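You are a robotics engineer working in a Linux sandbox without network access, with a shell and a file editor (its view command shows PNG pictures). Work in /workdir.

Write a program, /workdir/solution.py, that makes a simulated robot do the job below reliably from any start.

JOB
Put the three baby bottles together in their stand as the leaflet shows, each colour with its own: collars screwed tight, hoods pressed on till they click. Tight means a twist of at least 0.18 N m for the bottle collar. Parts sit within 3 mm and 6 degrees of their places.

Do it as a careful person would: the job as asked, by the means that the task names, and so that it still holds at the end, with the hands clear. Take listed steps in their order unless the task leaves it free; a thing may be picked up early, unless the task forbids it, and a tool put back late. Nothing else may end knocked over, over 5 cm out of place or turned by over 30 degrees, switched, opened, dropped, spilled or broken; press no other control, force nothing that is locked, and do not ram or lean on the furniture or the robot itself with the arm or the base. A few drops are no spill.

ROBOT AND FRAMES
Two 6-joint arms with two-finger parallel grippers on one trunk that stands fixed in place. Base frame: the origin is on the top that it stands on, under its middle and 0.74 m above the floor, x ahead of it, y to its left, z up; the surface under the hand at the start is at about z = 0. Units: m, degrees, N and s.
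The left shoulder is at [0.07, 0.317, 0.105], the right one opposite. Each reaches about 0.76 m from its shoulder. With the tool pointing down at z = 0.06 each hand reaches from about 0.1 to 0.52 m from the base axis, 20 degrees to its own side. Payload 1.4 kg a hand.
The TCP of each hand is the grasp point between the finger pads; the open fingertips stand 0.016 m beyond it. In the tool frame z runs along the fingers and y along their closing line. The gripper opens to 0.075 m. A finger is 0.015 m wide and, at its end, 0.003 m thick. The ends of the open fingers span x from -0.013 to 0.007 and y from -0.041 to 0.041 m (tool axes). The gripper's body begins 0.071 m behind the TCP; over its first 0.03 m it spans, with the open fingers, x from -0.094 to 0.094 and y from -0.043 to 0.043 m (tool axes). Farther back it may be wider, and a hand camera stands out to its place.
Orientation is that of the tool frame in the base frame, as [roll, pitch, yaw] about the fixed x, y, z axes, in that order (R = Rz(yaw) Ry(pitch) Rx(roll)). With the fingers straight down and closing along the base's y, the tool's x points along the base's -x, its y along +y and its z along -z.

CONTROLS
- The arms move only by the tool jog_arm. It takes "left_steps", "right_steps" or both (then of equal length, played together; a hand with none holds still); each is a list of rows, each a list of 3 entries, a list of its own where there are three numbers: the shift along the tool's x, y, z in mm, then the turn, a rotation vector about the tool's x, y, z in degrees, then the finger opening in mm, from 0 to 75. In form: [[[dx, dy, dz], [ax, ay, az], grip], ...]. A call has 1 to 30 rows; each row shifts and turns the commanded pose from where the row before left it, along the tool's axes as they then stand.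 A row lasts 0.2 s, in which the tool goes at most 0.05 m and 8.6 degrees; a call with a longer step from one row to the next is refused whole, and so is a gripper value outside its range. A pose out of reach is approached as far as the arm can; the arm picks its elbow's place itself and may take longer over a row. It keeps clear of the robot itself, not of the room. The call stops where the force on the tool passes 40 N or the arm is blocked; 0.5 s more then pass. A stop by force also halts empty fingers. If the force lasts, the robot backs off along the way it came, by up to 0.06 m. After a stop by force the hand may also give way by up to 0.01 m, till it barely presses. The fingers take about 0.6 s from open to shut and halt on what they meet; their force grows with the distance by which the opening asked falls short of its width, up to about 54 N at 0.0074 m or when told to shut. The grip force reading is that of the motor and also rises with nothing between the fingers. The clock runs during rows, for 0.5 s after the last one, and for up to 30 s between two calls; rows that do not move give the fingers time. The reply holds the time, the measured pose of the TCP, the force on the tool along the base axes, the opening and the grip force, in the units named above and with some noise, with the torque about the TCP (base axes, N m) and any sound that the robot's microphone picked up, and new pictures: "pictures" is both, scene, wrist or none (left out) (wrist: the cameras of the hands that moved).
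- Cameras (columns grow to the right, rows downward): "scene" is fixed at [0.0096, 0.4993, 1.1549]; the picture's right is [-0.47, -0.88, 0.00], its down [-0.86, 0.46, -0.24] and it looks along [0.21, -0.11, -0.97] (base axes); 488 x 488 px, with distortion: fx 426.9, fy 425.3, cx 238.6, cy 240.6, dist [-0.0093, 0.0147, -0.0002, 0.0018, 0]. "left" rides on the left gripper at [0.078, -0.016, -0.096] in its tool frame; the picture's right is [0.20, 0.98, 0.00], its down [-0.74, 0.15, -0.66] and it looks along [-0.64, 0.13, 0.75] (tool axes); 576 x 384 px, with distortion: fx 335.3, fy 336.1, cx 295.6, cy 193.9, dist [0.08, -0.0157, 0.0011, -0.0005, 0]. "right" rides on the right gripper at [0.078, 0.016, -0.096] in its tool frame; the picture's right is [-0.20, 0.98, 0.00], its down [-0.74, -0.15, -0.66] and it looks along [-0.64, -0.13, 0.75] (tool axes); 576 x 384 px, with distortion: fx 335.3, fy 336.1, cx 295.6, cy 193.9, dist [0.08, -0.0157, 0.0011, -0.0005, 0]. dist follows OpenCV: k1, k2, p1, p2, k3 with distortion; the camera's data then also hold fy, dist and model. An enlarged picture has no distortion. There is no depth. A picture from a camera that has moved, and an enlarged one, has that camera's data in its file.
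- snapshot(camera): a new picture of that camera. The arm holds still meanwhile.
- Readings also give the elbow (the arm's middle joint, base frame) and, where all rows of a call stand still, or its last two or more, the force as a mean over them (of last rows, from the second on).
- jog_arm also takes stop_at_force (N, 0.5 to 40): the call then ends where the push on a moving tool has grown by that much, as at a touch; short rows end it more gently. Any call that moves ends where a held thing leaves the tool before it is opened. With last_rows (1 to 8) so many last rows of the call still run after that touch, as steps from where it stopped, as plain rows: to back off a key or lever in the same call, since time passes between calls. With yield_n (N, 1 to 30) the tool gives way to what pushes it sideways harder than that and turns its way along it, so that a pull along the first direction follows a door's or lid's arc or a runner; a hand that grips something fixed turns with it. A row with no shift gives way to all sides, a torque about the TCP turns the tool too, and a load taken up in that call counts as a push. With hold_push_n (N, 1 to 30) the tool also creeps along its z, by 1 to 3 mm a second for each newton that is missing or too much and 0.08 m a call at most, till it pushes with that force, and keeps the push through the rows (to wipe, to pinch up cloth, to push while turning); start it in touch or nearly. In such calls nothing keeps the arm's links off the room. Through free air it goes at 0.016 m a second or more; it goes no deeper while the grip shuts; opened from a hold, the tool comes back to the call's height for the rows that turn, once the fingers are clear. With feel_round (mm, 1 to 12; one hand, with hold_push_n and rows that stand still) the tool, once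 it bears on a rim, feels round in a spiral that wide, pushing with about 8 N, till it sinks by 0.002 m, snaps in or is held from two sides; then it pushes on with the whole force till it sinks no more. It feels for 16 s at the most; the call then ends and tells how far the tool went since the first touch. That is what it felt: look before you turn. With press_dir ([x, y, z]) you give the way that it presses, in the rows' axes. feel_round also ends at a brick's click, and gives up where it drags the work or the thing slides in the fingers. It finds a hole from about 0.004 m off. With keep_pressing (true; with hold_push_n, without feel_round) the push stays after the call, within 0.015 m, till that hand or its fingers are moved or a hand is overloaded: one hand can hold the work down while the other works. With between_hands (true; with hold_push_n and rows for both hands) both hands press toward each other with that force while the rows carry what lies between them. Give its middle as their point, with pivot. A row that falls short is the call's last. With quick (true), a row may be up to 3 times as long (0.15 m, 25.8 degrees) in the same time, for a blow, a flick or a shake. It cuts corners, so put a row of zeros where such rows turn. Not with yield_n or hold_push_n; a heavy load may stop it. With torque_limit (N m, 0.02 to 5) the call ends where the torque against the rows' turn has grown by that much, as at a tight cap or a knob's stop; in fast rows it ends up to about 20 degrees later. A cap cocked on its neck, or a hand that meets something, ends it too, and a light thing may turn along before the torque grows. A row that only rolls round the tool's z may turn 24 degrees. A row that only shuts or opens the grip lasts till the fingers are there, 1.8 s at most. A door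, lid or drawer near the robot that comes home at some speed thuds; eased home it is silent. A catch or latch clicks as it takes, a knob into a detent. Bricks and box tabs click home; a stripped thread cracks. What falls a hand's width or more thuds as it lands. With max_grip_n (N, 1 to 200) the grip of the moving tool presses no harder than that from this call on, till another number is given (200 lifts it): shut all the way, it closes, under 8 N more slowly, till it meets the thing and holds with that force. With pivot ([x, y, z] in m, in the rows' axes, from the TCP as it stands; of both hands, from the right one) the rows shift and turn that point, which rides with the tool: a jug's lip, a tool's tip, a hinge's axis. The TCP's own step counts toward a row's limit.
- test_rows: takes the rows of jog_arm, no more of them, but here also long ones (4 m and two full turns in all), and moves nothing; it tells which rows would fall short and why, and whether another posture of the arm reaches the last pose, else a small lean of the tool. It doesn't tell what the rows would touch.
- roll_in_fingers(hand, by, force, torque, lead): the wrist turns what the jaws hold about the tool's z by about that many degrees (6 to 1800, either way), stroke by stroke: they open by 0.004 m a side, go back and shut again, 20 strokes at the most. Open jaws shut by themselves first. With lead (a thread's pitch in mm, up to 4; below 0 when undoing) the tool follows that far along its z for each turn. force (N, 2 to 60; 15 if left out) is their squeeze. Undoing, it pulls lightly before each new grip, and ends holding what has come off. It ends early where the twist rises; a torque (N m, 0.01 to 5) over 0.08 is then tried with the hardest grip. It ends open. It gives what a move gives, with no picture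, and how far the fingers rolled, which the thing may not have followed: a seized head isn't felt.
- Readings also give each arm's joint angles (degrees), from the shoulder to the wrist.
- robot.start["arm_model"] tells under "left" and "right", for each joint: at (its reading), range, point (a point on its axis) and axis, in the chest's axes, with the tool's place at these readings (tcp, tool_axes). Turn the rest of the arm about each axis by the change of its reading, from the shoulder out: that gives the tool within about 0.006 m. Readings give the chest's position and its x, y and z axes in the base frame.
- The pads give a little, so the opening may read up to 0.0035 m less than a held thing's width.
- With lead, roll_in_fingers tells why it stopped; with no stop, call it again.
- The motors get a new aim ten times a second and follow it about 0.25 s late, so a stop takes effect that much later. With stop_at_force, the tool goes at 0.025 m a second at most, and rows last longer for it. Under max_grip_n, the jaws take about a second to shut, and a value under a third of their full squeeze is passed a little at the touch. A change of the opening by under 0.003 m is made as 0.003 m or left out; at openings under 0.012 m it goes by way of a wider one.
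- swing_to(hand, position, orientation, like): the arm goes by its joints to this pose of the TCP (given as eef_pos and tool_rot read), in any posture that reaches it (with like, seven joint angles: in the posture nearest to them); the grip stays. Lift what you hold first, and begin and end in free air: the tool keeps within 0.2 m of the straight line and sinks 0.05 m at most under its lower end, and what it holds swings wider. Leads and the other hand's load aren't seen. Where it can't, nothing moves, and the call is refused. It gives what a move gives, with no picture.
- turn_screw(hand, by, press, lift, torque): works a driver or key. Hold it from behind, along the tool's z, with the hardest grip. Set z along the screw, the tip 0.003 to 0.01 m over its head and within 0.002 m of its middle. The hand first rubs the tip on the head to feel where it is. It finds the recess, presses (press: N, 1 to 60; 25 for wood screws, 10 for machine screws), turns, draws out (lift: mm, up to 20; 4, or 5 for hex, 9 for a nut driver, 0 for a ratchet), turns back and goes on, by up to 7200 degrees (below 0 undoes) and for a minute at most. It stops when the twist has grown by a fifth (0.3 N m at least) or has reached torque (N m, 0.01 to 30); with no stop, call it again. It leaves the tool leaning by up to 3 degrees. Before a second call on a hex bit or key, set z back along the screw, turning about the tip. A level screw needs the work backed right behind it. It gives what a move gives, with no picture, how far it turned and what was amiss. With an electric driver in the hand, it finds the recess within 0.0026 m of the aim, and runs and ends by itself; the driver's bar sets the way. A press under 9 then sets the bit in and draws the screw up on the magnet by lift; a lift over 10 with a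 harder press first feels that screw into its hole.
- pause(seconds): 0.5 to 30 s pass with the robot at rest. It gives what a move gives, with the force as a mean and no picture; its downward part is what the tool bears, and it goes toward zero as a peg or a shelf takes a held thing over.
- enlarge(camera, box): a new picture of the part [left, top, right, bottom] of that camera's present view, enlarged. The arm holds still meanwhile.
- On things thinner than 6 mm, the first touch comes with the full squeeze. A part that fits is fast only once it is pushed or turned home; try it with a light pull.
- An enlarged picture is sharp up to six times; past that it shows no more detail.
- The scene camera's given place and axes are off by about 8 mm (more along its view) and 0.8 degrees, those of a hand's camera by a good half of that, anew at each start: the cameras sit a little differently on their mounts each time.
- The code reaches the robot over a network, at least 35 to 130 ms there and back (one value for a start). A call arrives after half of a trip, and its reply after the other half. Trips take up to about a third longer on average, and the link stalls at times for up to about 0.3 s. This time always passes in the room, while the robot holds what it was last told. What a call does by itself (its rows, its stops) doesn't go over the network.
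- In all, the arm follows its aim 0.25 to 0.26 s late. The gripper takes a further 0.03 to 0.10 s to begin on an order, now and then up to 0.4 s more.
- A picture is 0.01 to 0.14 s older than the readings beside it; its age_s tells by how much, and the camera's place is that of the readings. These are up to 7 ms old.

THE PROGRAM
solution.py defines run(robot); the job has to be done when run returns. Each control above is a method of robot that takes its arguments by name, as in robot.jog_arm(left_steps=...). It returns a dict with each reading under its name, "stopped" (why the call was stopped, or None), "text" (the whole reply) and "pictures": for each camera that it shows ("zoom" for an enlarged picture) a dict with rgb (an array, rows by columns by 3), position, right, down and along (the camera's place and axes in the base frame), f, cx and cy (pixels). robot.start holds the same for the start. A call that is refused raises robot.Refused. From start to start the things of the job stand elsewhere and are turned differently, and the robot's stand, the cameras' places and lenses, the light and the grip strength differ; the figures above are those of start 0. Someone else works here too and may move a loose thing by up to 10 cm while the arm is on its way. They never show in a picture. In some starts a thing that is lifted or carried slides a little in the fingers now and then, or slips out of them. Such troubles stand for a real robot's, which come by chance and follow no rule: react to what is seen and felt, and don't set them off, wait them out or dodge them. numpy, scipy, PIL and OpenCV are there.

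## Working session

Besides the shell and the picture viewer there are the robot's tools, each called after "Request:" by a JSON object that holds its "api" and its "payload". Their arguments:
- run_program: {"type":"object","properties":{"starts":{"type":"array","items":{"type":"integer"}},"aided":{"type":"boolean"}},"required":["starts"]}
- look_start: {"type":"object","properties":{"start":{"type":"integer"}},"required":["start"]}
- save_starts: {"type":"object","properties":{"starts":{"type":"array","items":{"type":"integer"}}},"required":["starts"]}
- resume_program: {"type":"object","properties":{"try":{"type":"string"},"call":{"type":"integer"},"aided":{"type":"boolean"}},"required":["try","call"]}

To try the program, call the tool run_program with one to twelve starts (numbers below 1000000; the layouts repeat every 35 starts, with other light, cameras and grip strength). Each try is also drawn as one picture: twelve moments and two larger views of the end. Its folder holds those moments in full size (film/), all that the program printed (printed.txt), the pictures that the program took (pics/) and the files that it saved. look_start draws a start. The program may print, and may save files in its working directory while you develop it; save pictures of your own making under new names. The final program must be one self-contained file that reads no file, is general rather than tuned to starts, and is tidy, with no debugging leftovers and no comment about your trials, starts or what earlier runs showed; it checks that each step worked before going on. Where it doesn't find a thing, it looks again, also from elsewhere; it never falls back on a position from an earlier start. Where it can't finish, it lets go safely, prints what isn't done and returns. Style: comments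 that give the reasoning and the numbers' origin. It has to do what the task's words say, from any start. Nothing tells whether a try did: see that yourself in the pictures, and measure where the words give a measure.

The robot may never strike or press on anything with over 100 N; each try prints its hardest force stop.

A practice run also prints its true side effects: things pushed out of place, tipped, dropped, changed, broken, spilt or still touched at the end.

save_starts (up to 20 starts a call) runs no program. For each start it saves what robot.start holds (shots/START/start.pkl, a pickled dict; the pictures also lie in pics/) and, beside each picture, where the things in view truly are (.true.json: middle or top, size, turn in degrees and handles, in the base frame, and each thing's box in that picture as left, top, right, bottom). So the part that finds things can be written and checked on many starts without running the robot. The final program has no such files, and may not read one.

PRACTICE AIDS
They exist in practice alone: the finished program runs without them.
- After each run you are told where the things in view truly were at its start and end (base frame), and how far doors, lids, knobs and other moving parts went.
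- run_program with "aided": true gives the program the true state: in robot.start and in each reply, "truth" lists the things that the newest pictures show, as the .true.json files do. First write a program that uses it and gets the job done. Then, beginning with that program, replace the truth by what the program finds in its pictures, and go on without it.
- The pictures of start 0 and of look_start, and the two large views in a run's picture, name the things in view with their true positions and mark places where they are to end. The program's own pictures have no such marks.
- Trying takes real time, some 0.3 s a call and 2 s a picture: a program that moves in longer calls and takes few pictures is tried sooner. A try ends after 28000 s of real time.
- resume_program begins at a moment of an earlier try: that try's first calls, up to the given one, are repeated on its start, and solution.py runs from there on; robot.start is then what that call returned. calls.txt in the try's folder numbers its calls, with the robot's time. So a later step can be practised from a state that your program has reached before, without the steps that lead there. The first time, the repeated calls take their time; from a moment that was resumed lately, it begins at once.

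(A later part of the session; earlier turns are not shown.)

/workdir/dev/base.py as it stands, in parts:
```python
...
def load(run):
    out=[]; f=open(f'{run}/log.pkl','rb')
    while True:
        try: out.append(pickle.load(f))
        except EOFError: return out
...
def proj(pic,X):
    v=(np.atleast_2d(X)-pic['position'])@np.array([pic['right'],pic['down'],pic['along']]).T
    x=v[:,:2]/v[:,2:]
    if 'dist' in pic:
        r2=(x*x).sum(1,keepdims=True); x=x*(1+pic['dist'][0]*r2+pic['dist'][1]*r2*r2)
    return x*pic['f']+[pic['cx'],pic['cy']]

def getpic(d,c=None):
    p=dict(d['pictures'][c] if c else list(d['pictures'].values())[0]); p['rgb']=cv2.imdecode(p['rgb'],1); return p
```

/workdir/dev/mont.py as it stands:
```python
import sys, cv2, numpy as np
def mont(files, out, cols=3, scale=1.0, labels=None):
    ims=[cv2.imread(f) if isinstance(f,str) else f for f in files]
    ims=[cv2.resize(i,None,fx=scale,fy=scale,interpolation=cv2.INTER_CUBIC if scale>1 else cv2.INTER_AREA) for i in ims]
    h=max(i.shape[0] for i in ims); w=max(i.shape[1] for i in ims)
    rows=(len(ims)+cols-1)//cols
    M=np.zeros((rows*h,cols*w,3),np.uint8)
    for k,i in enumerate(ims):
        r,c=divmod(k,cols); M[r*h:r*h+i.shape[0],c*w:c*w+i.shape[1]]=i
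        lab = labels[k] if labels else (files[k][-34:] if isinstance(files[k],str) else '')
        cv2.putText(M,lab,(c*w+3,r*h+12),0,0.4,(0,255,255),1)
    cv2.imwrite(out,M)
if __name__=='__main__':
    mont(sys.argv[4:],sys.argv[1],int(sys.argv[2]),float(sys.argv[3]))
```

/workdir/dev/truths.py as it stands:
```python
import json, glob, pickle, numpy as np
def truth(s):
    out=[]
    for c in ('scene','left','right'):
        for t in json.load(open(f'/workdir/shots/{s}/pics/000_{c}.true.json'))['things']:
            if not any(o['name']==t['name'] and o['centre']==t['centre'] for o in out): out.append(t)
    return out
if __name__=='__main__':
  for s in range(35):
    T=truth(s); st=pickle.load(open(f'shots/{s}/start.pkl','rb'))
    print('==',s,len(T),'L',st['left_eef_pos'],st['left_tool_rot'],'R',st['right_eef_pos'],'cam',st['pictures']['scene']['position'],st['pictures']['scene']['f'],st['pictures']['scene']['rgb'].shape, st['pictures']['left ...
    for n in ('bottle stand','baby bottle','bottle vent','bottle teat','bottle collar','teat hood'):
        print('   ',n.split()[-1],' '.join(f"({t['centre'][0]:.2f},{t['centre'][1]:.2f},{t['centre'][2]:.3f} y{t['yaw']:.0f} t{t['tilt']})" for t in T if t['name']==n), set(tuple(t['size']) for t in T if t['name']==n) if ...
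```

Request:
{"api": "run_program", "payload": {"starts": [1015,1016,1017,1018,1019,1020,1021,1022,1023,1024,1025,1026], "aided": true}}

```text
start 1015: the program ran to its end; ended at 110 s after 70 calls; force stops 1, the hardest at 46 N; side effects: none; picture: runs/017_start1015/film.png
truly, at the start (base frame, m): bottle stand middle [0.337, 0.267, 0.016], turned 121.0 degrees; baby bottle middle [0.331, 0.673, 0.063], turned 135.0 degrees; bottle vent middle [0.236, 0.507, 0.02], turned -145.0 degrees; bottle teat middle [0.188, 0.723, 0.023], turned -23.0 degrees; baby bottle middle [0.569, 0.601, 0.026], turned 82.0 degrees; bottle vent middle [0.307, 0.524, 0.02], turned 27.0 degrees; bottle teat middle [0.427, 0.466, 0.027], turned 158.0 degrees; baby bottle middle [0.089, 0.481, 0.055], turned -1.0 degrees; bottle vent middle [0.45, 0.707, 0.016], turned 119.0 degrees; bottle teat middle [0.4, 0.543, 0.027], turned -141.0 degrees; bottle collar middle [0.457, 0.007, 0.022], turned -13.0 degrees; teat hood middle [0.317, -0.183, 0.029], turned 140.0 degrees; bottle collar middle [0.163, -0.026, 0.02], turned 31.0 degrees; teat hood middle [0.405, -0.125, 0.032], turned -81.0 degrees; bottle collar middle [0.325, 0.0, 0.022], turned -107.0 degrees; teat hood middle [0.245, -0.059, 0.032], turned -102.0 degrees
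truly, at the end (base frame, m): bottle stand middle [0.337, 0.267, 0.016], turned 121.0 degrees; baby bottle middle [0.331, 0.673, 0.063], turned 135.0 degrees; bottle vent middle [0.236, 0.507, 0.02], turned -145.0 degrees; bottle teat middle [0.188, 0.723, 0.023], turned -23.0 degrees; baby bottle middle [0.569, 0.601, 0.026], turned 82.0 degrees; bottle vent middle [0.307, 0.524, 0.02], turned 27.0 degrees; bottle teat middle [0.427, 0.466, 0.027], turned 158.0 degrees; baby bottle middle [0.089, 0.481, 0.055], turned -1.0 degrees; bottle vent middle [0.45, 0.707, 0.016], turned 119.0 degrees; bottle teat middle [0.4, 0.543, 0.027], turned -141.0 degrees; bottle collar middle [0.457, 0.007, 0.022], turned -13.0 degrees; bottle collar middle [0.163, -0.026, 0.02], turned 31.0 degrees; teat hood middle [0.405, -0.125, 0.032], turned -81.0 degrees; bottle collar middle [0.325, 0.0, 0.022], turned -107.0 degrees; drying board middle [0.325, 0.585, 0.022], turned -90.0 degrees
time 109.9

start 1016: the program ran to its end; ended at 110 s after 70 calls; force stops 0; side effects: none; picture: runs/017_start1016/film.png
truly, at the start (base frame, m): bottle stand middle [0.311, -0.221, 0.016], turned -153.0 degrees; baby bottle middle [0.315, 0.039, 0.063], turned -84.0 degrees; bottle vent middle [0.245, -0.053, 0.017], turned 168.0 degrees; bottle teat middle [0.202, 0.136, 0.023], turned 79.0 degrees; baby bottle middle [0.455, 0.182, 0.063], turned 14.0 degrees; bottle vent middle [0.325, -0.038, 0.017], turned -119.0 degrees; bottle teat middle [0.392, 0.021, 0.027], turned 151.0 degrees; baby bottle middle [0.206, 0.277, 0.026], turned 4.0 degrees; bottle vent middle [0.465, 0.014, 0.02], turned -56.0 degrees; bottle collar middle [0.48, -0.435, 0.022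], turned -71.0 degrees; teat hood middle [0.375, -0.646, 0.032], turned 25.0 degrees; bottle collar middle [0.276, -0.575, 0.022], turned 8.0 degrees; teat hood middle [0.449, -0.54, 0.032], turned 101.0 degrees; bottle collar middle [0.4, -0.426, 0.021], turned -10.0 degrees; teat hood middle [0.185, -0.662, 0.028], turned 166.0 degrees; drying board middle [0.375, 0.085, 0.022], turned -90.0 degrees
truly, at the end (base frame, m): bottle stand middle [0.311, -0.221, 0.016], turned -153.0 degrees; baby bottle middle [0.315, 0.039, 0.063], turned -84.0 degrees; baby bottle middle [0.455, 0.182, 0.063], turned 14.0 degrees; bottle teat middle [0.392, 0.021, 0.027], turned 151.0 degrees; baby bottle middle [0.206, 0.277, 0.026], turned 4.0 degrees; bottle vent middle [0.465, 0.014, 0.02], turned -56.0 degrees; bottle teat middle [0.53, -0.002, 0.027], turned -52.0 degrees; teat hood middle [0.375, -0.646, 0.032], turned 25.0 degrees; bottle collar middle [0.276, -0.575, 0.022], turned 8.0 degrees; teat hood middle [0.185, -0.662, 0.028], turned 166.0 degrees; drying board middle [0.055, 0.51, 0.004], turned -90.0 degrees; drip grid middle [0.095, 0.562, 0.017], turned -90.0 degrees; yellow towel middle [0.284, 0.496, 0.015], its own corners [[0.179, 0.369, 0.001], [0.37, 0.378, 0.002], [0.381, 0.619, 0.001], [0.188, 0.613, 0.001]], 33% lying open; drying board middle [0.361, -0.552, 0.004], turned -86.0 degrees
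time 109.5

start 1017: the program ran to its end; ended at 110 s after 70 calls; force stops 1, the hardest at 47 N; side effects: none; picture: runs/017_start1017/film.png
truly, at the start (base frame, m): bottle stand middle [0.374, 0.225, 0.016], turned -72.0 degrees; baby bottle middle [0.31, 0.734, 0.026], turned 2.0 degrees; bottle vent middle [0.114, 0.434, 0.012], turned 172.0 degrees; bottle teat middle [0.187, 0.473, 0.027], turned -59.0 degrees; baby bottle middle [0.565, 0.492, 0.026], turned 93.0 degrees; bottle vent middle [0.397, 0.605, 0.02], turned -7.0 degrees; bottle teat middle [0.369, 0.449, 0.027], turned 28.0 degrees; baby bottle middle [0.076, 0.549, 0.026], turned -82.0 degrees; bottle vent middle [0.291, 0.452, 0.02], turned 163.0 degrees; bottle teat middle [0.461, 0.417, 0.027], turned -118.0 degrees; bottle collar middle [0.462, -0.045, 0.022], turned -46.0 degrees; bottle collar middle [0.19, -0.038, 0.022], turned -113.0 degrees; teat hood middle [0.329, 0.018, 0.032], turned 86.0 degrees; bottle collar middle [0.312, -0.23, 0.019], turned -67.0 degrees; teat hood middle [0.179, -0.166, 0.032], turned 163.0 degrees; drying board middle [0.325, -0.095, 0.004], turned -90.0 degrees
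truly, at the end (base frame, m): bottle stand middle [0.374, 0.225, 0.016], turned -72.0 degrees; baby bottle middle [0.31, 0.734, 0.026], turned 2.0 degrees; bottle vent middle [0.114, 0.434, 0.012], turned 172.0 degrees; bottle teat middle [0.187, 0.473, 0.027], turned -59.0 degrees; baby bottle middle [0.565, 0.492, 0.026], turned 93.0 degrees; bottle vent middle [0.397, 0.605, 0.02], turned -7.0 degrees; bottle teat middle [0.369, 0.449, 0.027], turned 28.0 degrees; baby bottle middle [0.076, 0.549, 0.026], turned -82.0 degrees; bottle vent middle [0.291, 0.452, 0.02], turned 163.0 degrees; bottle teat middle [0.461, 0.417, 0.027], turned -118.0 degrees; bottle collar middle [0.462, -0.045, 0.022], turned -46.0 degrees; bottle collar middle [0.19, -0.038, 0.022], turned -113.0 degrees; teat hood middle [0.329, 0.018, 0.032], turned 86.0 degrees; teat hood middle [0.179, -0.166, 0.032], turned 163.0 degrees; drying board middle [0.325, 0.535, 0.022], turned -90.0 degrees; drip dish middle [0.045, 0.915, 0.023], turned -90.0 degrees
time 109.8

start 1018: the program ran to its end; ended at 115 s after 70 calls; force stops 1, the hardest at 69 N; side effects: none; picture: runs/017_start1018/film.png
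truly, at the start (base frame, m): bottle stand middle [0.36, 0.314, 0.016], turned -13.0 degrees; baby bottle middle [0.412, 0.64, 0.063], turned 19.0 degrees; bottle vent middle [0.222, 0.485, 0.016], turned -101.0 degrees; bottle teat middle [0.205, 0.667, 0.023], turned 18.0 degrees; baby bottle middle [0.486, 0.648, 0.063], turned -92.0 degrees; bottle vent middle [0.559, 0.589, 0.017], turned -142.0 degrees; bottle teat middle [0.329, 0.718, 0.024], turned 109.0 degrees; baby bottle middle [0.074, 0.458, 0.055], turned 178.0 degrees; bottle vent middle [0.445, 0.783, 0.012], turned -147.0 degrees; bottle teat middle [0.452, 0.504, 0.027], turned -115.0 degrees; bottle collar middle [0.524, 0.059, 0.022], turned 92.0 degrees; teat hood middle [0.344, -0.173, 0.029], turned 89.0 degrees; bottle collar middle [0.224, 0.062, 0.021], turned 26.0 degrees; teat hood middle [0.41, -0.169, 0.03], turned 1.0 degrees; bottle collar middle [0.419, 0.04, 0.022], turned -160.0 degrees; teat hood middle [0.239, -0.18, 0.028], turned 41.0 degrees
truly, at the end (base frame, m): bottle stand middle [0.36, 0.314, 0.016], turned -13.0 degrees; baby bottle middle [0.412, 0.64, 0.063], turned 19.0 degrees; bottle vent middle [0.222, 0.485, 0.016], turned -101.0 degrees; bottle teat middle [0.205, 0.667, 0.023], turned 18.0 degrees; baby bottle middle [0.486, 0.648, 0.063], turned -92.0 degrees; bottle teat middle [0.329, 0.718, 0.024], turned 109.0 degrees; baby bottle middle [0.074, 0.458, 0.055], turned 178.0 degrees; bottle vent middle [0.445, 0.783, 0.012], turned -147.0 degrees; bottle teat middle [0.452, 0.504, 0.027], turned -115.0 degrees; teat hood middle [0.41, -0.169, 0.03], turned 1.0 degrees; bottle collar middle [0.419, 0.04, 0.022], turned -160.0 degrees; teat hood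 middle [0.239, -0.18, 0.028], turned 41.0 degrees; drying board middle [0.379, 0.587, 0.022], turned -92.0 degrees
time 114.5

start 1019: the program ran to its end; ended at 108 s after 70 calls; force stops 1, the hardest at 71 N; side effects: none; picture: runs/017_start1019/film.png
truly, at the start (base frame, m): bottle stand middle [0.312, 0.228, 0.016], turned 19.0 degrees; baby bottle middle [0.622, 0.563, 0.026], turned 98.0 degrees; bottle vent middle [0.203, 0.614, 0.017], turned 90.0 degrees; bottle teat middle [0.111, 0.497, 0.019], turned -24.0 degrees; baby bottle middle [0.349, 0.788, 0.026], turned -173.0 degrees; bottle vent middle [0.305, 0.569, 0.02], turned 9.0 degrees; bottle teat middle [0.429, 0.683, 0.027], turned 124.0 degrees; baby bottle middle [0.254, 0.787, 0.026], turned -8.0 degrees; bottle vent middle [0.513, 0.469, 0.016], turned 38.0 degrees; bottle teat middle [0.413, 0.622, 0.027], turned -90.0 degrees; bottle collar middle [0.495, 0.075, 0.02], turned 41.0 degrees; teat hood middle [0.466, -0.18, 0.03], turned 60.0 degrees; bottle collar middle [0.209, 0.022, 0.02], turned -127.0 degrees; teat hood middle [0.347, -0.154, 0.032], turned 25.0 degrees; bottle collar middle [0.376, -0.048, 0.022], turned 113.0 degrees; teat hood middle [0.247, -0.162, 0.03], turned 89.0 degrees
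truly, at the end (base frame, m): bottle stand middle [0.312, 0.228, 0.016], turned 19.0 degrees; baby bottle middle [0.622, 0.563, 0.026], turned 98.0 degrees; bottle vent middle [0.203, 0.614, 0.017], turned 90.0 degrees; bottle teat middle [0.111, 0.497, 0.019], turned -24.0 degrees; baby bottle middle [0.349, 0.788, 0.026], turned -173.0 degrees; bottle vent middle [0.305, 0.569, 0.02], turned 9.0 degrees; bottle teat middle [0.429, 0.683, 0.027], turned 124.0 degrees; baby bottle middle [0.254, 0.787, 0.026], turned -8.0 degrees; bottle vent middle [0.513, 0.469, 0.016], turned 38.0 degrees; bottle teat middle [0.413, 0.622, 0.027], turned -90.0 degrees; bottle collar middle [0.495, 0.075, 0.02], turned 41.0 degrees; teat hood middle [0.466, -0.18, 0.03], turned 60.0 degrees; bottle collar middle [0.209, 0.022, 0.02], turned -127.0 degrees; teat hood middle [0.347, -0.154, 0.032], turned 25.0 degrees; bottle collar middle [0.376, -0.048, 0.022], turned 113.0 degrees; teat hood middle [0.247, -0.162, 0.03], turned 89.0 degrees
time 107.6

start 1020: the program ran to its end; ended at 107 s after 70 calls; force stops 0; side effects: none; picture: runs/017_start1020/film.png
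truly, at the start (base frame, m): bottle stand middle [0.416, -0.289, 0.016], turned -37.0 degrees; baby bottle middle [0.395, 0.11, 0.063], turned 78.0 degrees; bottle vent middle [0.193, 0.133, 0.012], turned -157.0 degrees; bottle teat middle [0.169, -0.017, 0.019], turned 136.0 degrees; baby bottle middle [0.512, -0.02, 0.063], turned -125.0 degrees; bottle vent middle [0.545, 0.248, 0.012], turned -85.0 degrees; bottle teat middle [0.339, 0.016, 0.027], turned 35.0 degrees; baby bottle middle [0.31, 0.111, 0.063], turned 120.0 degrees; bottle vent middle [0.415, 0.202, 0.017], turned 2.0 degrees; bottle teat middle [0.428, 0.018, 0.027], turned -90.0 degrees; bottle collar middle [0.548, -0.502, 0.019], turned -1.0 degrees; teat hood middle [0.356, -0.581, 0.032], turned -167.0 degrees; bottle collar middle [0.203, -0.607, 0.019], turned 88.0 degrees; teat hood middle [0.445, -0.566, 0.032], turned 3.0 degrees; bottle collar middle [0.399, -0.655, 0.022], turned -2.0 degrees; teat hood middle [0.198, -0.445, 0.028], turned 82.0 degrees
truly, at the end (base frame, m): bottle stand middle [0.416, -0.289, 0.016], turned -37.0 degrees; baby bottle middle [0.395, 0.11, 0.063], turned 78.0 degrees; bottle vent middle [0.193, 0.133, 0.012], turned -157.0 degrees; bottle teat middle [0.169, -0.017, 0.019], turned 136.0 degrees; bottle vent middle [0.545, 0.248, 0.012], turned -85.0 degrees; bottle teat middle [0.339, 0.016, 0.027], turned 35.0 degrees; baby bottle middle [0.31, 0.111, 0.063], turned 120.0 degrees; bottle vent middle [0.415, 0.202, 0.017], turned 2.0 degrees; bottle collar middle [0.548, -0.502, 0.019], turned -1.0 degrees; teat hood middle [0.356, -0.581, 0.032], turned -167.0 degrees; bottle collar middle [0.203, -0.607, 0.019], turned 88.0 degrees;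 teat hood middle [0.445, -0.566, 0.032], turned 3.0 degrees; teat hood middle [0.198, -0.445, 0.028], turned 82.0 degrees; wooden knob middle [0.008, 0.465, 0.028], turned -90.0 degrees; brush head middle [0.008, 0.562, 0.029], turned -90.0 degrees; drip dish middle [0.095, 0.465, 0.023], turned -90.0 degrees
time 107.4

start 1021: the program ran to its end; ended at 113 s after 70 calls; force stops 1, the hardest at 50 N; side effects: none; picture: runs/017_start1021/film.png
truly, at the start (base frame, m): bottle stand middle [0.356, 0.161, 0.016], turned -15.0 degrees; baby bottle middle [0.309, 0.604, 0.063], turned 172.0 degrees; bottle vent middle [0.144, 0.442, 0.016], turned -39.0 degrees; bottle teat middle [0.22, 0.522, 0.027], turned -142.0 degrees; baby bottle middle [0.43, 0.565, 0.063], turned -180.0 degrees; bottle vent middle [0.321, 0.485, 0.02], turned 79.0 degrees; bottle teat middle [0.293, 0.404, 0.027], turned -121.0 degrees; baby bottle middle [0.22, 0.626, 0.063], turned 13.0 degrees; bottle vent middle [0.442, 0.382, 0.017], turned 167.0 degrees; bottle teat middle [0.546, 0.491, 0.019], turned 38.0 degrees; teat hood middle [0.3, -0.192, 0.032], turned -6.0 degrees; bottle collar middle [0.24, 0.031, 0.022], turned 24.0 degrees; teat hood middle [0.464, -0.182, 0.032], turned -51.0 degrees; bottle collar middle [0.501, -0.06, 0.019], turned -103.0 degrees; teat hood middle [0.175, -0.143, 0.032], turned -175.0 degrees; drying board middle [0.315, 0.511, 0.022], turned -88.0 degrees
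truly, at the end (base frame, m): bottle stand middle [0.356, 0.161, 0.016], turned -15.0 degrees; baby bottle middle [0.309, 0.604, 0.063], turned 172.0 degrees; bottle vent middle [0.144, 0.442, 0.016], turned -39.0 degrees; bottle teat middle [0.22, 0.522, 0.027], turned -142.0 degrees; baby bottle middle [0.43, 0.565, 0.063], turned -180.0 degrees; bottle vent middle [0.321, 0.485, 0.02], turned 79.0 degrees; bottle teat middle [0.293, 0.404, 0.027], turned -121.0 degrees; baby bottle middle [0.22, 0.626, 0.063], turned 13.0 degrees; bottle vent middle [0.442, 0.382, 0.017], turned 167.0 degrees; bottle teat middle [0.546, 0.491, 0.019], turned 38.0 degrees; teat hood middle [0.3, -0.192, 0.032], turned -6.0 degrees; bottle collar middle [0.24, 0.031, 0.022], turned 24.0 degrees; bottle collar middle [0.501, -0.06, 0.019], turned -103.0 degrees; teat hood middle [0.175, -0.143, 0.032], turned -175.0 degrees; drying board middle [0.315, 0.511, 0.022], turned -88.0 degrees; drip dish middle [0.045, 0.915, 0.023], turned -90.0 degrees
time 112.5

start 1022: the program ran to its end; ended at 107 s after 70 calls; force stops 1, the hardest at 62 N; side effects: none; picture: runs/017_start1022/film.png
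truly, at the start (base frame, m): bottle stand middle [0.313, 0.235, 0.016], turned 113.0 degrees; baby bottle middle [0.334, 0.604, 0.063], turned 26.0 degrees; bottle vent middle [0.214, 0.533, 0.016], turned -19.0 degrees; bottle teat middle [0.199, 0.459, 0.023], turned 100.0 degrees; baby bottle middle [0.448, 0.737, 0.026], turned 179.0 degrees; bottle vent middle [0.41, 0.529, 0.022], turned -7.0 degrees; bottle teat middle [0.41, 0.583, 0.027], turned -93.0 degrees; baby bottle middle [0.104, 0.532, 0.055], turned 23.0 degrees; bottle vent middle [0.53, 0.525, 0.016], turned 63.0 degrees; bottle teat middle [0.321, 0.434, 0.027], turned 82.0 degrees; bottle collar middle [0.539, -0.209, 0.018], turned -167.0 degrees; teat hood middle [0.355, 0.04, 0.03], turned -149.0 degrees; bottle collar middle [0.23, 0.006, 0.022], turned 161.0 degrees; teat hood middle [0.42, -0.099, 0.032], turned 126.0 degrees; bottle collar middle [0.401, -0.216, 0.02], turned 54.0 degrees; teat hood middle [0.151, -0.08, 0.024], turned -127.0 degrees
truly, at the end (base frame, m): bottle stand middle [0.313, 0.235, 0.016], turned 113.0 degrees; baby bottle middle [0.334, 0.604, 0.063], turned 26.0 degrees; bottle vent middle [0.214, 0.533, 0.016], turned -19.0 degrees; bottle teat middle [0.199, 0.459, 0.023], turned 100.0 degrees; baby bottle middle [0.448, 0.737, 0.026], turned 179.0 degrees; bottle vent middle [0.41, 0.529, 0.022], turned -7.0 degrees; bottle teat middle [0.41, 0.583, 0.027], turned -93.0 degrees; baby bottle middle [0.104, 0.532, 0.055], turned 23.0 degrees; bottle vent middle [0.53, 0.525, 0.016], turned 63.0 degrees; bottle teat middle [0.321, 0.434, 0.027], turned 82.0 degrees; bottle collar middle [0.539, -0.209, 0.018], turned -167.0 degrees; teat hood middle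 [0.355, 0.04, 0.03], turned -149.0 degrees; bottle collar middle [0.23, 0.006, 0.022], turned 161.0 degrees; teat hood middle [0.42, -0.099, 0.032], turned 126.0 degrees; bottle collar middle [0.401, -0.216, 0.02], turned 54.0 degrees; teat hood middle [0.151, -0.08, 0.024], turned -127.0 degrees
time 107.1

start 1023: the program ran to its end; ended at 111 s after 70 calls; force stops 1, the hardest at 46 N; side effects: none; picture: runs/017_start1023/film.png
truly, at the start (base frame, m): bottle stand middle [0.39, 0.202, 0.016], turned -125.0 degrees; baby bottle middle [0.397, 0.63, 0.063], turned 106.0 degrees; bottle vent middle [0.185, 0.44, 0.012], turned 27.0 degrees; bottle teat middle [0.061, 0.556, 0.019], turned -73.0 degrees; baby bottle middle [0.504, 0.619, 0.063], turned 125.0 degrees; bottle vent middle [0.347, 0.513, 0.02], turned -171.0 degrees; bottle teat middle [0.391, 0.397, 0.022], turned -168.0 degrees; baby bottle middle [0.12, 0.51, 0.026], turned 92.0 degrees; bottle vent middle [0.46, 0.525, 0.02], turned -7.0 degrees; bottle teat middle [0.471, 0.404, 0.024], turned -18.0 degrees; teat hood middle [0.408, -0.128, 0.032], turned -174.0 degrees; bottle collar middle [0.228, -0.017, 0.022], turned -48.0 degrees; teat hood middle [0.554, -0.148, 0.03], turned -63.0 degrees; bottle collar middle [0.363, 0.012, 0.022], turned -109.0 degrees; teat hood middle [0.244, -0.131, 0.032], turned -69.0 degrees; drying board middle [0.382, -0.104, 0.004], turned -86.0 degrees
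truly, at the end (base frame, m): bottle stand middle [0.39, 0.202, 0.016], turned -125.0 degrees; baby bottle middle [0.397, 0.63, 0.063], turned 106.0 degrees; bottle vent middle [0.185, 0.44, 0.012], turned 27.0 degrees; bottle teat middle [0.061, 0.556, 0.019], turned -73.0 degrees; baby bottle middle [0.504, 0.619, 0.063], turned 125.0 degrees; bottle vent middle [0.347, 0.513, 0.02], turned -171.0 degrees; bottle teat middle [0.391, 0.397, 0.022], turned -168.0 degrees; baby bottle middle [0.12, 0.51, 0.026], turned 92.0 degrees; bottle vent middle [0.46, 0.525, 0.02], turned -7.0 degrees; bottle teat middle [0.471, 0.404, 0.024], turned -18.0 degrees; bottle collar middle [0.335, -0.109, 0.022], turned -13.0 degrees; teat hood middle [0.408, -0.128, 0.032], turned -174.0 degrees; bottle collar middle [0.228, -0.017, 0.022], turned -48.0 degrees; teat hood middle [0.554, -0.148, 0.03], turned -63.0 degrees; drying board middle [0.375, 0.535, 0.022], turned -90.0 degrees; wooden knob middle [0.008, 0.915, 0.028], turned -90.0 degrees
time 110.8

start 1024: the program ran to its end; ended at 113 s after 70 calls; force stops 0; side effects: none; picture: runs/017_start1024/film.png
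truly, at the start (base frame, m): bottle stand middle [0.418, -0.152, 0.016], turned 85.0 degrees; baby bottle middle [0.395, 0.231, 0.063], turned -40.0 degrees; bottle vent middle [0.191, 0.071, 0.017], turned 118.0 degrees; bottle teat middle [0.292, 0.31, 0.023], turned 79.0 degrees; baby bottle middle [0.499, 0.282, 0.063], turned 132.0 degrees; baby bottle middle [0.218, 0.377, 0.026], turned 178.0 degrees; bottle vent middle [0.48, 0.174, 0.02], turned 110.0 degrees; bottle teat middle [0.495, 0.073, 0.027], turned -52.0 degrees; bottle collar middle [0.493, -0.344, 0.022], turned -134.0 degrees; teat hood middle [0.329, -0.487, 0.032], turned -169.0 degrees; bottle collar middle [0.167, -0.389, 0.014], turned -116.0 degrees; teat hood middle [0.391, -0.581, 0.029], turned -83.0 degrees; bottle collar middle [0.354, -0.367, 0.022], turned 30.0 degrees; teat hood middle [0.256, -0.36, 0.032], turned -87.0 degrees; drying board middle [0.37, 0.172, 0.022], turned -93.0 degrees; drying board middle [0.375, -0.445, 0.004], turned -90.0 degrees
truly, at the end (base frame, m): bottle stand middle [0.418, -0.152, 0.016], turned 85.0 degrees; baby bottle middle [0.395, 0.231, 0.063], turned -40.0 degrees; bottle teat middle [0.292, 0.31, 0.023], turned 79.0 degrees; baby bottle middle [0.499, 0.282, 0.063], turned 132.0 degrees; bottle vent middle [0.337, 0.123, 0.02], turned 58.0 degrees; bottle teat middle [0.339, 0.044, 0.024], turned -81.0 degrees; baby bottle middle [0.218, 0.377, 0.026], turned 178.0 degrees; bottle collar middle [0.493, -0.344, 0.022], turned -134.0 degrees; teat hood middle [0.329, -0.487, 0.032], turned -169.0 degrees; bottle collar middle [0.167, -0.389, 0.014], turned -116.0 degrees; teat hood middle [0.391, -0.581, 0.029], turned -83.0 degrees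; bottle collar middle [0.354, -0.367, 0.022], turned 30.0 degrees; teat hood middle [0.256, -0.36, 0.032], turned -87.0 degrees; wooden knob middle [0.008, 0.565, 0.028], turned -90.0 degrees; drip dish middle [0.095, 0.565, 0.023], turned -90.0 degrees; drying board middle [0.055, 0.61, 0.004], turned -90.0 degrees
time 113.3

start 1025: the program ran to its end; ended at 108 s after 70 calls; force stops 0; side effects: none; picture: runs/017_start1025/film.png
truly, at the start (base frame, m): bottle stand middle [0.376, -0.027, 0.016], turned -121.0 degrees; baby bottle middle [0.396, 0.362, 0.063], turned -155.0 degrees; bottle vent middle [0.167, 0.317, 0.012], turned 7.0 degrees; bottle teat middle [0.214, 0.207, 0.024], turned 124.0 degrees; baby bottle middle [0.518, 0.406, 0.063], turned 53.0 degrees; bottle vent middle [0.371, 0.44, 0.012], turned 94.0 degrees; bottle teat middle [0.551, 0.327, 0.023], turned 133.0 degrees; baby bottle middle [0.298, 0.358, 0.063], turned -175.0 degrees; bottle vent middle [0.44, 0.25, 0.02], turned -91.0 degrees; bottle teat middle [0.363, 0.231, 0.027], turned 170.0 degrees; bottle collar middle [0.446, -0.249, 0.022], turned -99.0 degrees; teat hood middle [0.394, -0.441, 0.032], turned -48.0 degrees; bottle collar middle [0.274, -0.361, 0.022], turned -65.0 degrees; teat hood middle [0.531, -0.423, 0.032], turned -27.0 degrees; bottle collar middle [0.479, -0.341, 0.022], turned 113.0 degrees; teat hood middle [0.305, -0.474, 0.032], turned 64.0 degrees
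truly, at the end (base frame, m): bottle stand middle [0.376, -0.027, 0.016], turned -121.0 degrees; baby bottle middle [0.396, 0.362, 0.063], turned -155.0 degrees; bottle vent middle [0.167, 0.317, 0.012], turned 7.0 degrees; bottle teat middle [0.214, 0.207, 0.024], turned 124.0 degrees; baby bottle middle [0.518, 0.406, 0.063], turned 53.0 degrees; bottle vent middle [0.371, 0.44, 0.012], turned 94.0 degrees; bottle teat middle [0.551, 0.327, 0.023], turned 133.0 degrees; baby bottle middle [0.298, 0.358, 0.063], turned -175.0 degrees; bottle teat middle [0.363, 0.231, 0.027], turned 170.0 degrees; bottle collar middle [0.446, -0.249, 0.022], turned -99.0 degrees; teat hood middle [0.394, -0.441, 0.032], turned -48.0 degrees; bottle collar middle [0.274, -0.361, 0.022], turned -65.0 degrees; teat hood middle [0.531, -0.423, 0.032], turned -27.0 degrees; bottle collar middle [0.479, -0.341, 0.022], turned 113.0 degrees; teat hood middle [0.305, -0.474, 0.032], turned 64.0 degrees; wooden knob middle [0.008, 0.665, 0.028], turned -90.0 degrees
time 108.0

start 1026: the program ran to its end; ended at 112 s after 70 calls; force stops 0; side effects: none; picture: runs/017_start1026/film.png
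truly, at the start (base frame, m): bottle stand middle [0.354, -0.032, 0.016], turned 65.0 degrees; baby bottle middle [0.317, 0.387, 0.063], turned 102.0 degrees; bottle vent middle [0.318, 0.271, 0.02], turned -27.0 degrees; bottle teat middle [0.123, 0.18, 0.019], turned -125.0 degrees; baby bottle middle [0.454, 0.334, 0.063], turned -170.0 degrees; bottle vent middle [0.375, 0.273, 0.05], turned -90.0 degrees; bottle teat middle [0.426, 0.215, 0.027], turned -175.0 degrees; baby bottle middle [0.257, 0.177, 0.063], turned 80.0 degrees; bottle vent middle [0.514, 0.257, 0.02], turned 15.0 degrees; bottle teat middle [0.551, 0.356, 0.023], turned -17.0 degrees; bottle collar middle [0.381, -0.288, 0.022], turned -19.0 degrees; teat hood middle [0.375, -0.478, 0.03], turned 2.0 degrees; bottle collar middle [0.215, -0.348, 0.022], turned -116.0 degrees; teat hood middle [0.468, -0.34, 0.032], turned -83.0 degrees; bottle collar middle [0.383, -0.374, 0.022], turned 37.0 degrees; teat hood middle [0.285, -0.445, 0.032], turned -136.0 degrees
truly, at the end (base frame, m): bottle stand middle [0.354, -0.032, 0.016], turned 65.0 degrees; baby bottle middle [0.317, 0.387, 0.063], turned 102.0 degrees; bottle vent middle [0.318, 0.271, 0.02], turned -27.0 degrees; baby bottle middle [0.454, 0.334, 0.063], turned -170.0 degrees; baby bottle middle [0.257, 0.177, 0.063], turned 80.0 degrees; bottle teat middle [0.551, 0.356, 0.023], turned -17.0 degrees; teat hood middle [0.375, -0.478, 0.03], turned 2.0 degrees; bottle collar middle [0.215, -0.348, 0.022], turned -116.0 degrees; teat hood middle [0.285, -0.445, 0.032], turned -136.0 degrees; drip dish middle [0.095, 0.665, 0.023], turned -90.0 degrees; drying board middle [0.055, 0.71, 0.004], turned -90.0 degrees; brush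 head middle [0.008, 0.762, 0.029], turned -90.0 degrees; drip grid middle [0.095, 0.762, 0.017], turned -90.0 degrees; yellow towel middle [0.284, 0.696, 0.015], its own corners [[0.179, 0.569, 0.001], [0.37, 0.578, 0.002], [0.381, 0.819, 0.001], [0.188, 0.813, 0.001]], 33% lying open; drying board middle [0.361, -0.351, 0.004], turned -79.0 degrees
time 111.5
```

```bash
cd /workdir; cat > dev/t.py <<'E'
from base import *
import glob
for r in sorted(glob.glob('/workdir/runs/017_*')):
    for n,name,k,d in load(r):
        if d.get('stopped'):
            s='left' if 'left_steps' in k else 'right'; print(r[-4:],n,s,d['stopped'][:200],d[s+'_eef_pos'],d[s+'_joint angles'],d[s+'_ft_force'])
E
cd dev; python3 t.py; ls -la --time-style=full-iso ../runs/017_*/log.pkl | cut -c24-100
```

```text
1015 54 right stopped in row 5 (right hand): the force on the tool passed its limit at 46 N (the readings are from after the stop); the commanded pose is now the measured one [0.341, -0.6381, 0.2238] [-34.7, 16.8, 0.0, 76.0, 68.5, 119.6, -112.2] [4.0, 2.4, 2.9]
1017 54 right stopped in row 8 (right hand): the force on the tool passed its limit at 47 N (the readings are from after the stop); the commanded pose is now the measured one [0.2582, -0.6826, 0.2257] [-50.1, 11.7, 0.0, 79.3, 66.2, 109.6, -114.6] [-1.3, 8.2, 2.7]
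1018 54 right stopped in row 5 (right hand): the force on the tool passed its limit at 69 N (the readings are from after the stop); the commanded pose is now the measured one [0.3534, -0.6309, 0.2248] [-35.7, 15.3, 0.0, 75.2, 67.8, 111.1, -113.9] [-2.0, 4.4, -1.2]
1019 54 right stopped in row 5 (right hand): the force on the tool passed its limit at 71 N (the readings are from after the stop); the commanded pose is now the measured one [0.3603, -0.6287, 0.2258] [-34.9, 15.5, 0.0, 74.9, 67.1, 111.1, -114.1] [-3.3, 5.6, 0.2]
1021 54 right stopped in row 8 (right hand): the force on the tool passed its limit at 50 N (the readings are from after the stop); the commanded pose is now the measured one [0.2461, -0.6777, 0.2238] [-50.6, 11.1, 0.0, 80.1, 68.1, 110.5, -113.8] [-1.8, 8.6, 3.7]
1022 54 right stopped in row 8 (right hand): the force on the tool passed its limit at 62 N (the readings are from after the stop); the commanded pose is now the measured one [0.2691, -0.6751, 0.2182] [-49.9, 11.4, 0.0, 79.8, 66.4, 105.1, -115.9] [-2.4, 9.4, 5.0]
1023 54 right stopped in row 8 (right hand): the force on the tool passed its limit at 46 N (the readings are from after the stop); the commanded pose is now the measured one [0.2669, -0.6789, 0.2259] [-48.7, 11.8, 0.0, 79.4, 65.9, 110.0, -114.7] [-0.9, 5.4, 1.0]
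t 11064578 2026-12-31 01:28:42.608754572 +0000 ../runs/017_start1015/log.pkl
t 10264678 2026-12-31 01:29:12.271816994 +0000 ../runs/017_start1016/log.pkl
t 10507466 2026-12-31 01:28:55.514819412 +0000 ../runs/017_start1017/log.pkl
t 10596144 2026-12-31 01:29:04.919507632 +0000 ../runs/017_start1018/log.pkl
t 10345372 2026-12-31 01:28:56.124361706 +0000 ../runs/017_start1019/log.pkl
t 10173728 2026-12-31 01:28:43.416766504 +0000 ../runs/017_start1020/log.pkl
t 11176266 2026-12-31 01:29:15.306820136 +0000 ../runs/017_start1021/log.pkl
t  9234788 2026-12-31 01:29:10.784918392 +0000 ../runs/017_start1022/log.pkl
t 10789754 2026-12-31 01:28:44.446819008 +0000 ../runs/017_start1023/log.pkl
t 10735790 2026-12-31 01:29:00.239996151 +0000 ../runs/017_start1024/log.pkl
t 10434730 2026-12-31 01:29:07.848569327 +0000 ../runs/017_start1025/log.pkl
t 10943532 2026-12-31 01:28:45.773293603 +0000 ../runs/017_start1026/log.pkl
```

```bash
cd /workdir; ls runs/017_start1018/film; python3 dev/mont.py v/a.png 3 1.0 runs/017_start1018/film/$(ls runs/017_start1018/film | sed -n 9p) runs/017_start1018/pics/05{3,5}_right.png shots/{3,4,6}/pics/000_scene.png
```

```text
00_0s.png
01_13s.png
02_19s.png
03_30s.png
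04_43s.png
05_53s.png
06_62s.png
07_75s.png
08_90s.png
09_100s.png
10_109s.png
11_115s.png[ WARN:0@0.014] global loadsave.cpp:275 findDecoder imread_('runs/017_start1018/pics/053_right.png'): can't open/read file: check file path/integrity
[ WARN:0@0.014] global loadsave.cpp:275 findDecoder imread_('runs/017_start1018/pics/055_right.png'): can't open/read file: check file path/integrity
Traceback (most recent call last):
  File "/workdir/dev/mont.py", line 14, in <module>
    mont(sys.argv[4:],sys.argv[1],int(sys.argv[2]),float(sys.argv[3]))
    ~~~~^^^^^^^^^^^^^^^^^^^^^^^^^^^^^^^^^^^^^^^^^^^^^^^^^^^^^^^^^^^^^^
  File "/workdir/dev/mont.py", line 4, in mont
    ims=[cv2.resize(i,None,fx=scale,fy=scale,interpolation=cv2.INTER_CUBIC if scale>1 else cv2.INTER_AREA) for i in ims]
         ~~~~~~~~~~^^^^^^^^^^^^^^^^^^^^^^^^^^^^^^^^^^^^^^^^^^^^^^^^^^^^^^^^^^^^^^^^^^^^^^^^^^^^^^^^^^^^^^^
cv2.error: OpenCV(4.12.0) /io/opencv/modules/imgproc/src/resize.cpp:4208: error: (-215:Assertion failed) !ssize.empty() in function 'resize'
```

View /workdir/v/a.png

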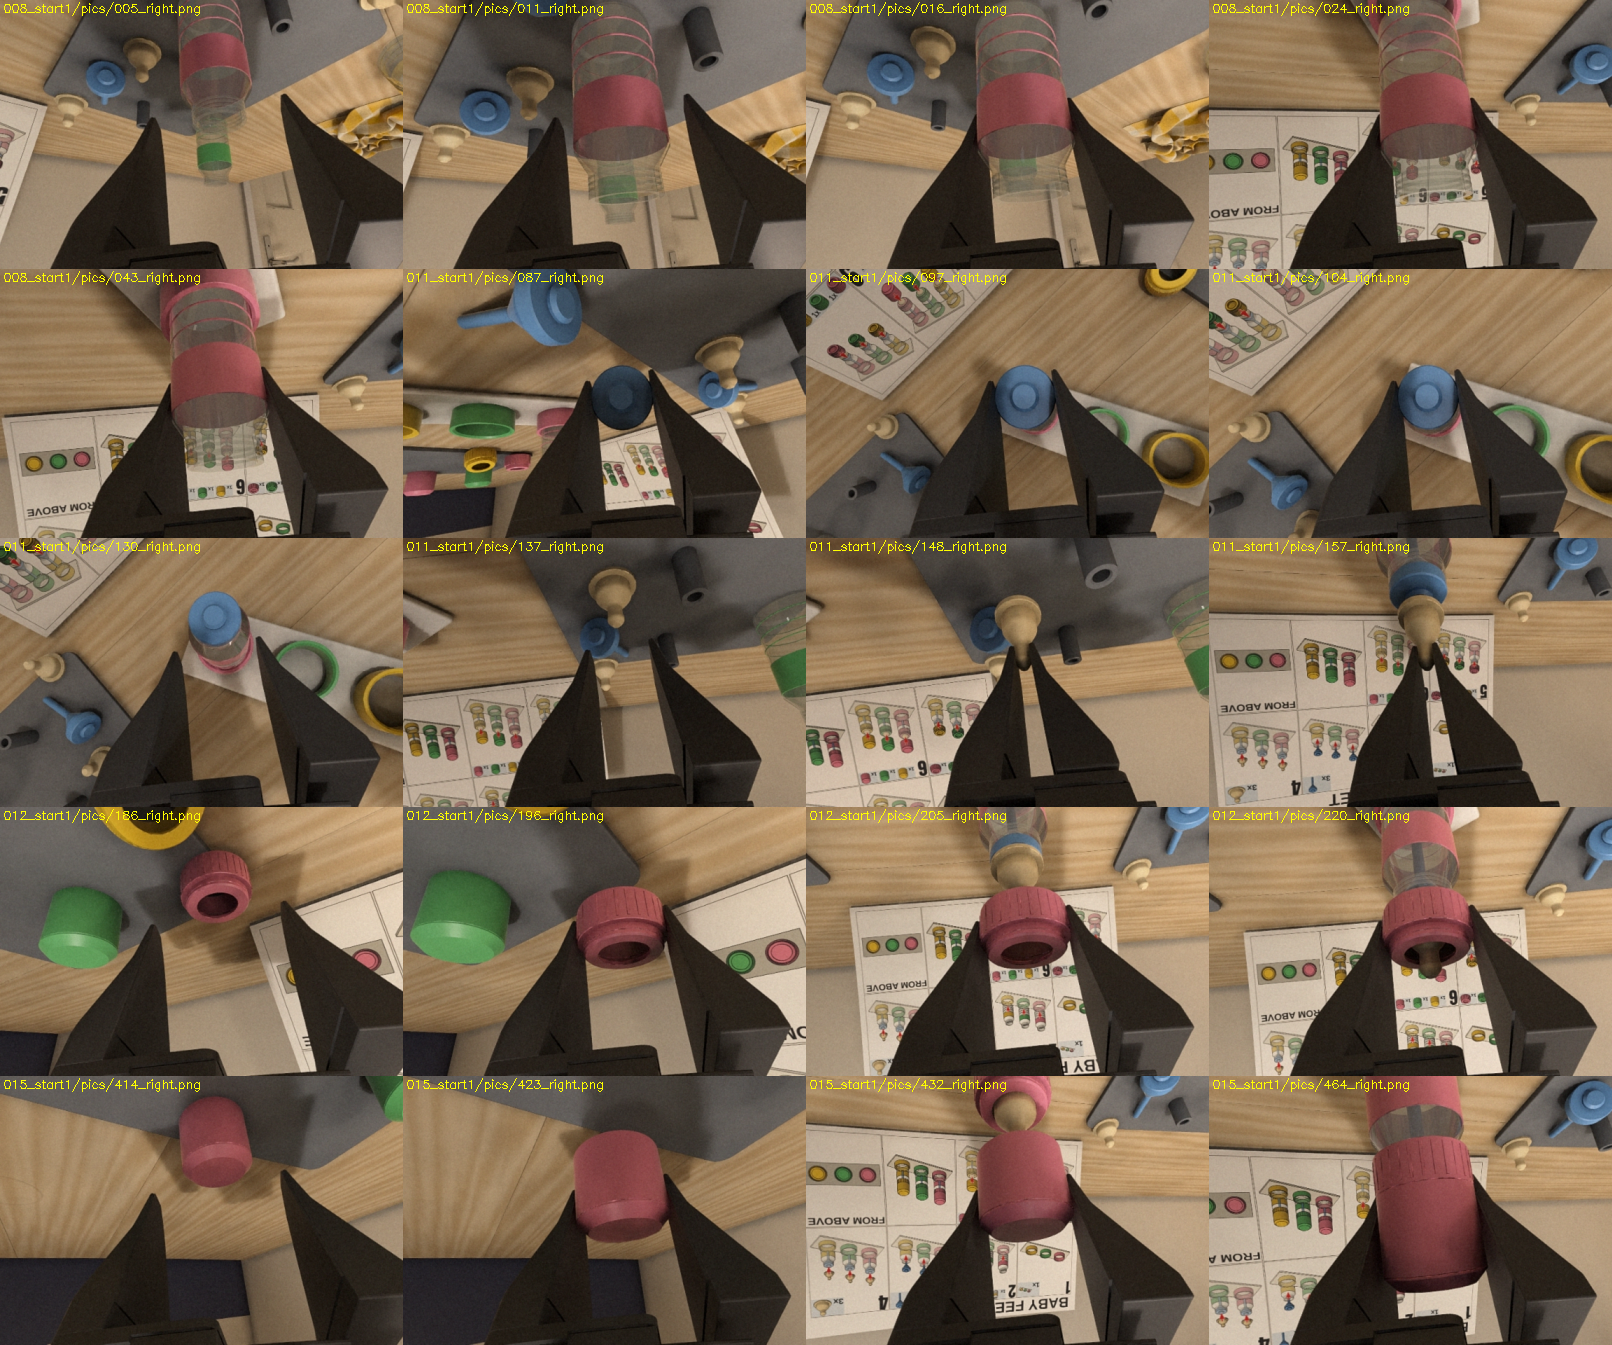

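```bash
cd /workdir; ls runs/017_start1018/pics | grep png | tr '\n' ' '; P=$(ls runs/017_start1018/pics/*right.png); python3 dev/mont.py v/b.png 3 0.8 runs/017_start1018/film/08_90s.png $(echo "$P" | sed -n '9,11p')  $(echo "$P" | sed -n '17p') shots/4/pics/000_scene.png
```

```text
000_left.png 000_right.png 000_scene.png 007_left.png 010_left.png 012_left.png 015_left.png 017_left.png 020_left.png 022_left.png 025_left.png 027_left.png 030_left.png 032_left.png 035_left.png 037_left.png 039_left.png 042_left.png 045_left.png 049_right.png 051_right.png 054_right.png 056_right.png 059_right.png 061_right.png 064_right.png 066_right.png 068_right.png 071_right.png 073_right.png 076_right.png 078_right.png 081_right.png 083_right.png 086_right.png 
```

View /workdir/v/b.png

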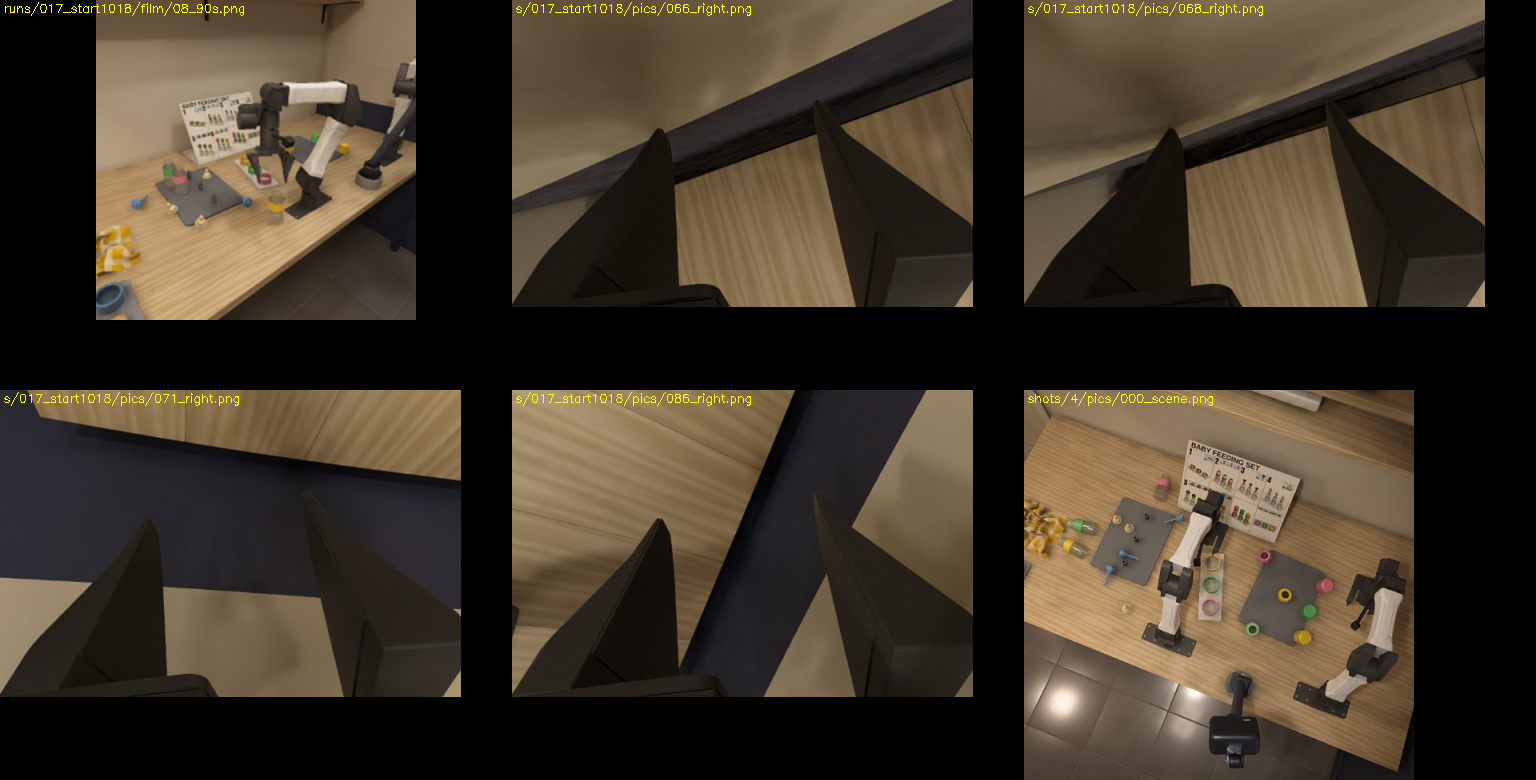

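```bash
cd /workdir; cat > dev/t.py <<'E'
from base import *
from truths import truth
import glob
np.set_printoptions(precision=3,suppress=True,linewidth=200)
for s in range(35):
    T=truth(s); g=lambda n:[t['centre'][:2] for t in T if t['name']==n]
    ys=[t['centre'][1] for t in T if t['name'].split()[-1] in('bottle','vent','teat','collar','hood')]; sy=g('bottle stand')[0][1]
    print(s,sy,'rel',round(min(ys)-sy,2),round(max(ys)-sy,2),'towel',g('yellow towel'),'leaf',g('leaflet'),'board',g('drying board'))
# rectified mosaic
ims=[]
for r in ('1018','1021'):
  for n,name,k,d in load(f'/workdir/runs/017_start{r}'):
    if name=='snapshot' and n in(59,61):
        p=getpic(d); X,Y=np.meshgrid(np.arange(.9,0,-.002),np.arange(-.3,-.9,-.002),indexing='ij'); P=np.c_[X.ravel(),Y.ravel(),0*X.ravel()]
        u=proj(p,P).reshape(*X.shape,2).astype(np.float32); im=cv2.remap(p['rgb'][...,::-1].copy(),u[...,0],u[...,1],1); im[::50]=255; im[:,::50]=255; ims.append(im)
cv2.imwrite('/workdir/v/b.png',np.hstack(ims))
E
cd dev; python3 t.py
```

```text
0 0.267 rel -0.45 0.46 towel [] leaf [] board []
1 -0.221 rel -0.44 0.5 towel [[0.284, 0.496]] leaf [] board [[0.375, 0.085]]
2 0.225 rel -0.46 0.51 towel [] leaf [] board [[0.325, -0.095]]
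3 0.314 rel -0.49 0.47 towel [] leaf [] board []
4 0.228 rel -0.41 0.56 towel [] leaf [] board []
5 -0.289 rel -0.37 0.54 towel [] leaf [] board []
6 0.161 rel -0.35 0.46 towel [] leaf [] board []
7 0.235 rel -0.45 0.5 towel [] leaf [] board []
8 0.202 rel -0.35 0.43 towel [] leaf [] board []
9 -0.152 rel -0.43 0.53 towel [] leaf [] board []
10 -0.027 rel -0.45 0.47 towel [] leaf [] board []
11 -0.032 rel -0.45 0.42 towel [] leaf [] board [[0.375, 0.285], [0.361, -0.351]]
12 0.293 rel -0.47 0.5 towel [] leaf [] board [[0.375, 0.585]]
13 0.272 rel -0.42 0.52 towel [] leaf [[0.557, 0.262]] board [[0.258, -0.046], [0.275, 0.592]]
14 -0.225 rel -0.46 0.51 towel [] leaf [] board [[0.375, 0.085]]
15 0.112 rel -0.36 0.52 towel [] leaf [] board [[0.32, 0.491]]
16 -0.101 rel -0.38 0.55 towel [] leaf [] board [[0.368, 0.329]]
17 0.172 rel -0.52 0.41 towel [] leaf [] board [[0.383, -0.245]]
18 0.06 rel -0.44 0.53 towel [] leaf [] board []
19 0.194 rel -0.47 0.43 towel [] leaf [] board []
20 0.23 rel -0.41 0.41 towel [] leaf [] board []
21 0.212 rel -0.39 0.5 towel [] leaf [] board []
22 0.164 rel -0.43 0.46 towel [] leaf [] board [[0.322, -0.15], [0.325, 0.485]]
23 0.157 rel -0.42 0.53 towel [] leaf [] board []
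24 0.119 rel -0.38 0.55 towel [] leaf [] board []
25 -0.088 rel -0.44 0.44 towel [] leaf [] board []
26 -0.014 rel -0.38 0.5 towel [] leaf [] board [[0.375, 0.285]]
27 -0.14 rel -0.42 0.46 towel [] leaf [] board [[0.379, 0.186], [0.374, -0.459]]
28 0.203 rel -0.38 0.51 towel [] leaf [] board []
29 0.036 rel -0.4 0.44 towel [] leaf [] board [[0.346, -0.253]]
30 0.161 rel -0.44 0.53 towel [] leaf [] board [[0.379, -0.146]]
31 -0.042 rel -0.43 0.45 towel [] leaf [] board []
32 0.252 rel -0.43 0.44 towel [] leaf [] board [[0.375, 0.585]]
33 -0.255 rel -0.42 0.43 towel [] leaf [] board [[0.375, 0.085]]
34 0.158 rel -0.42 0.44 towel [] leaf [] board []
```

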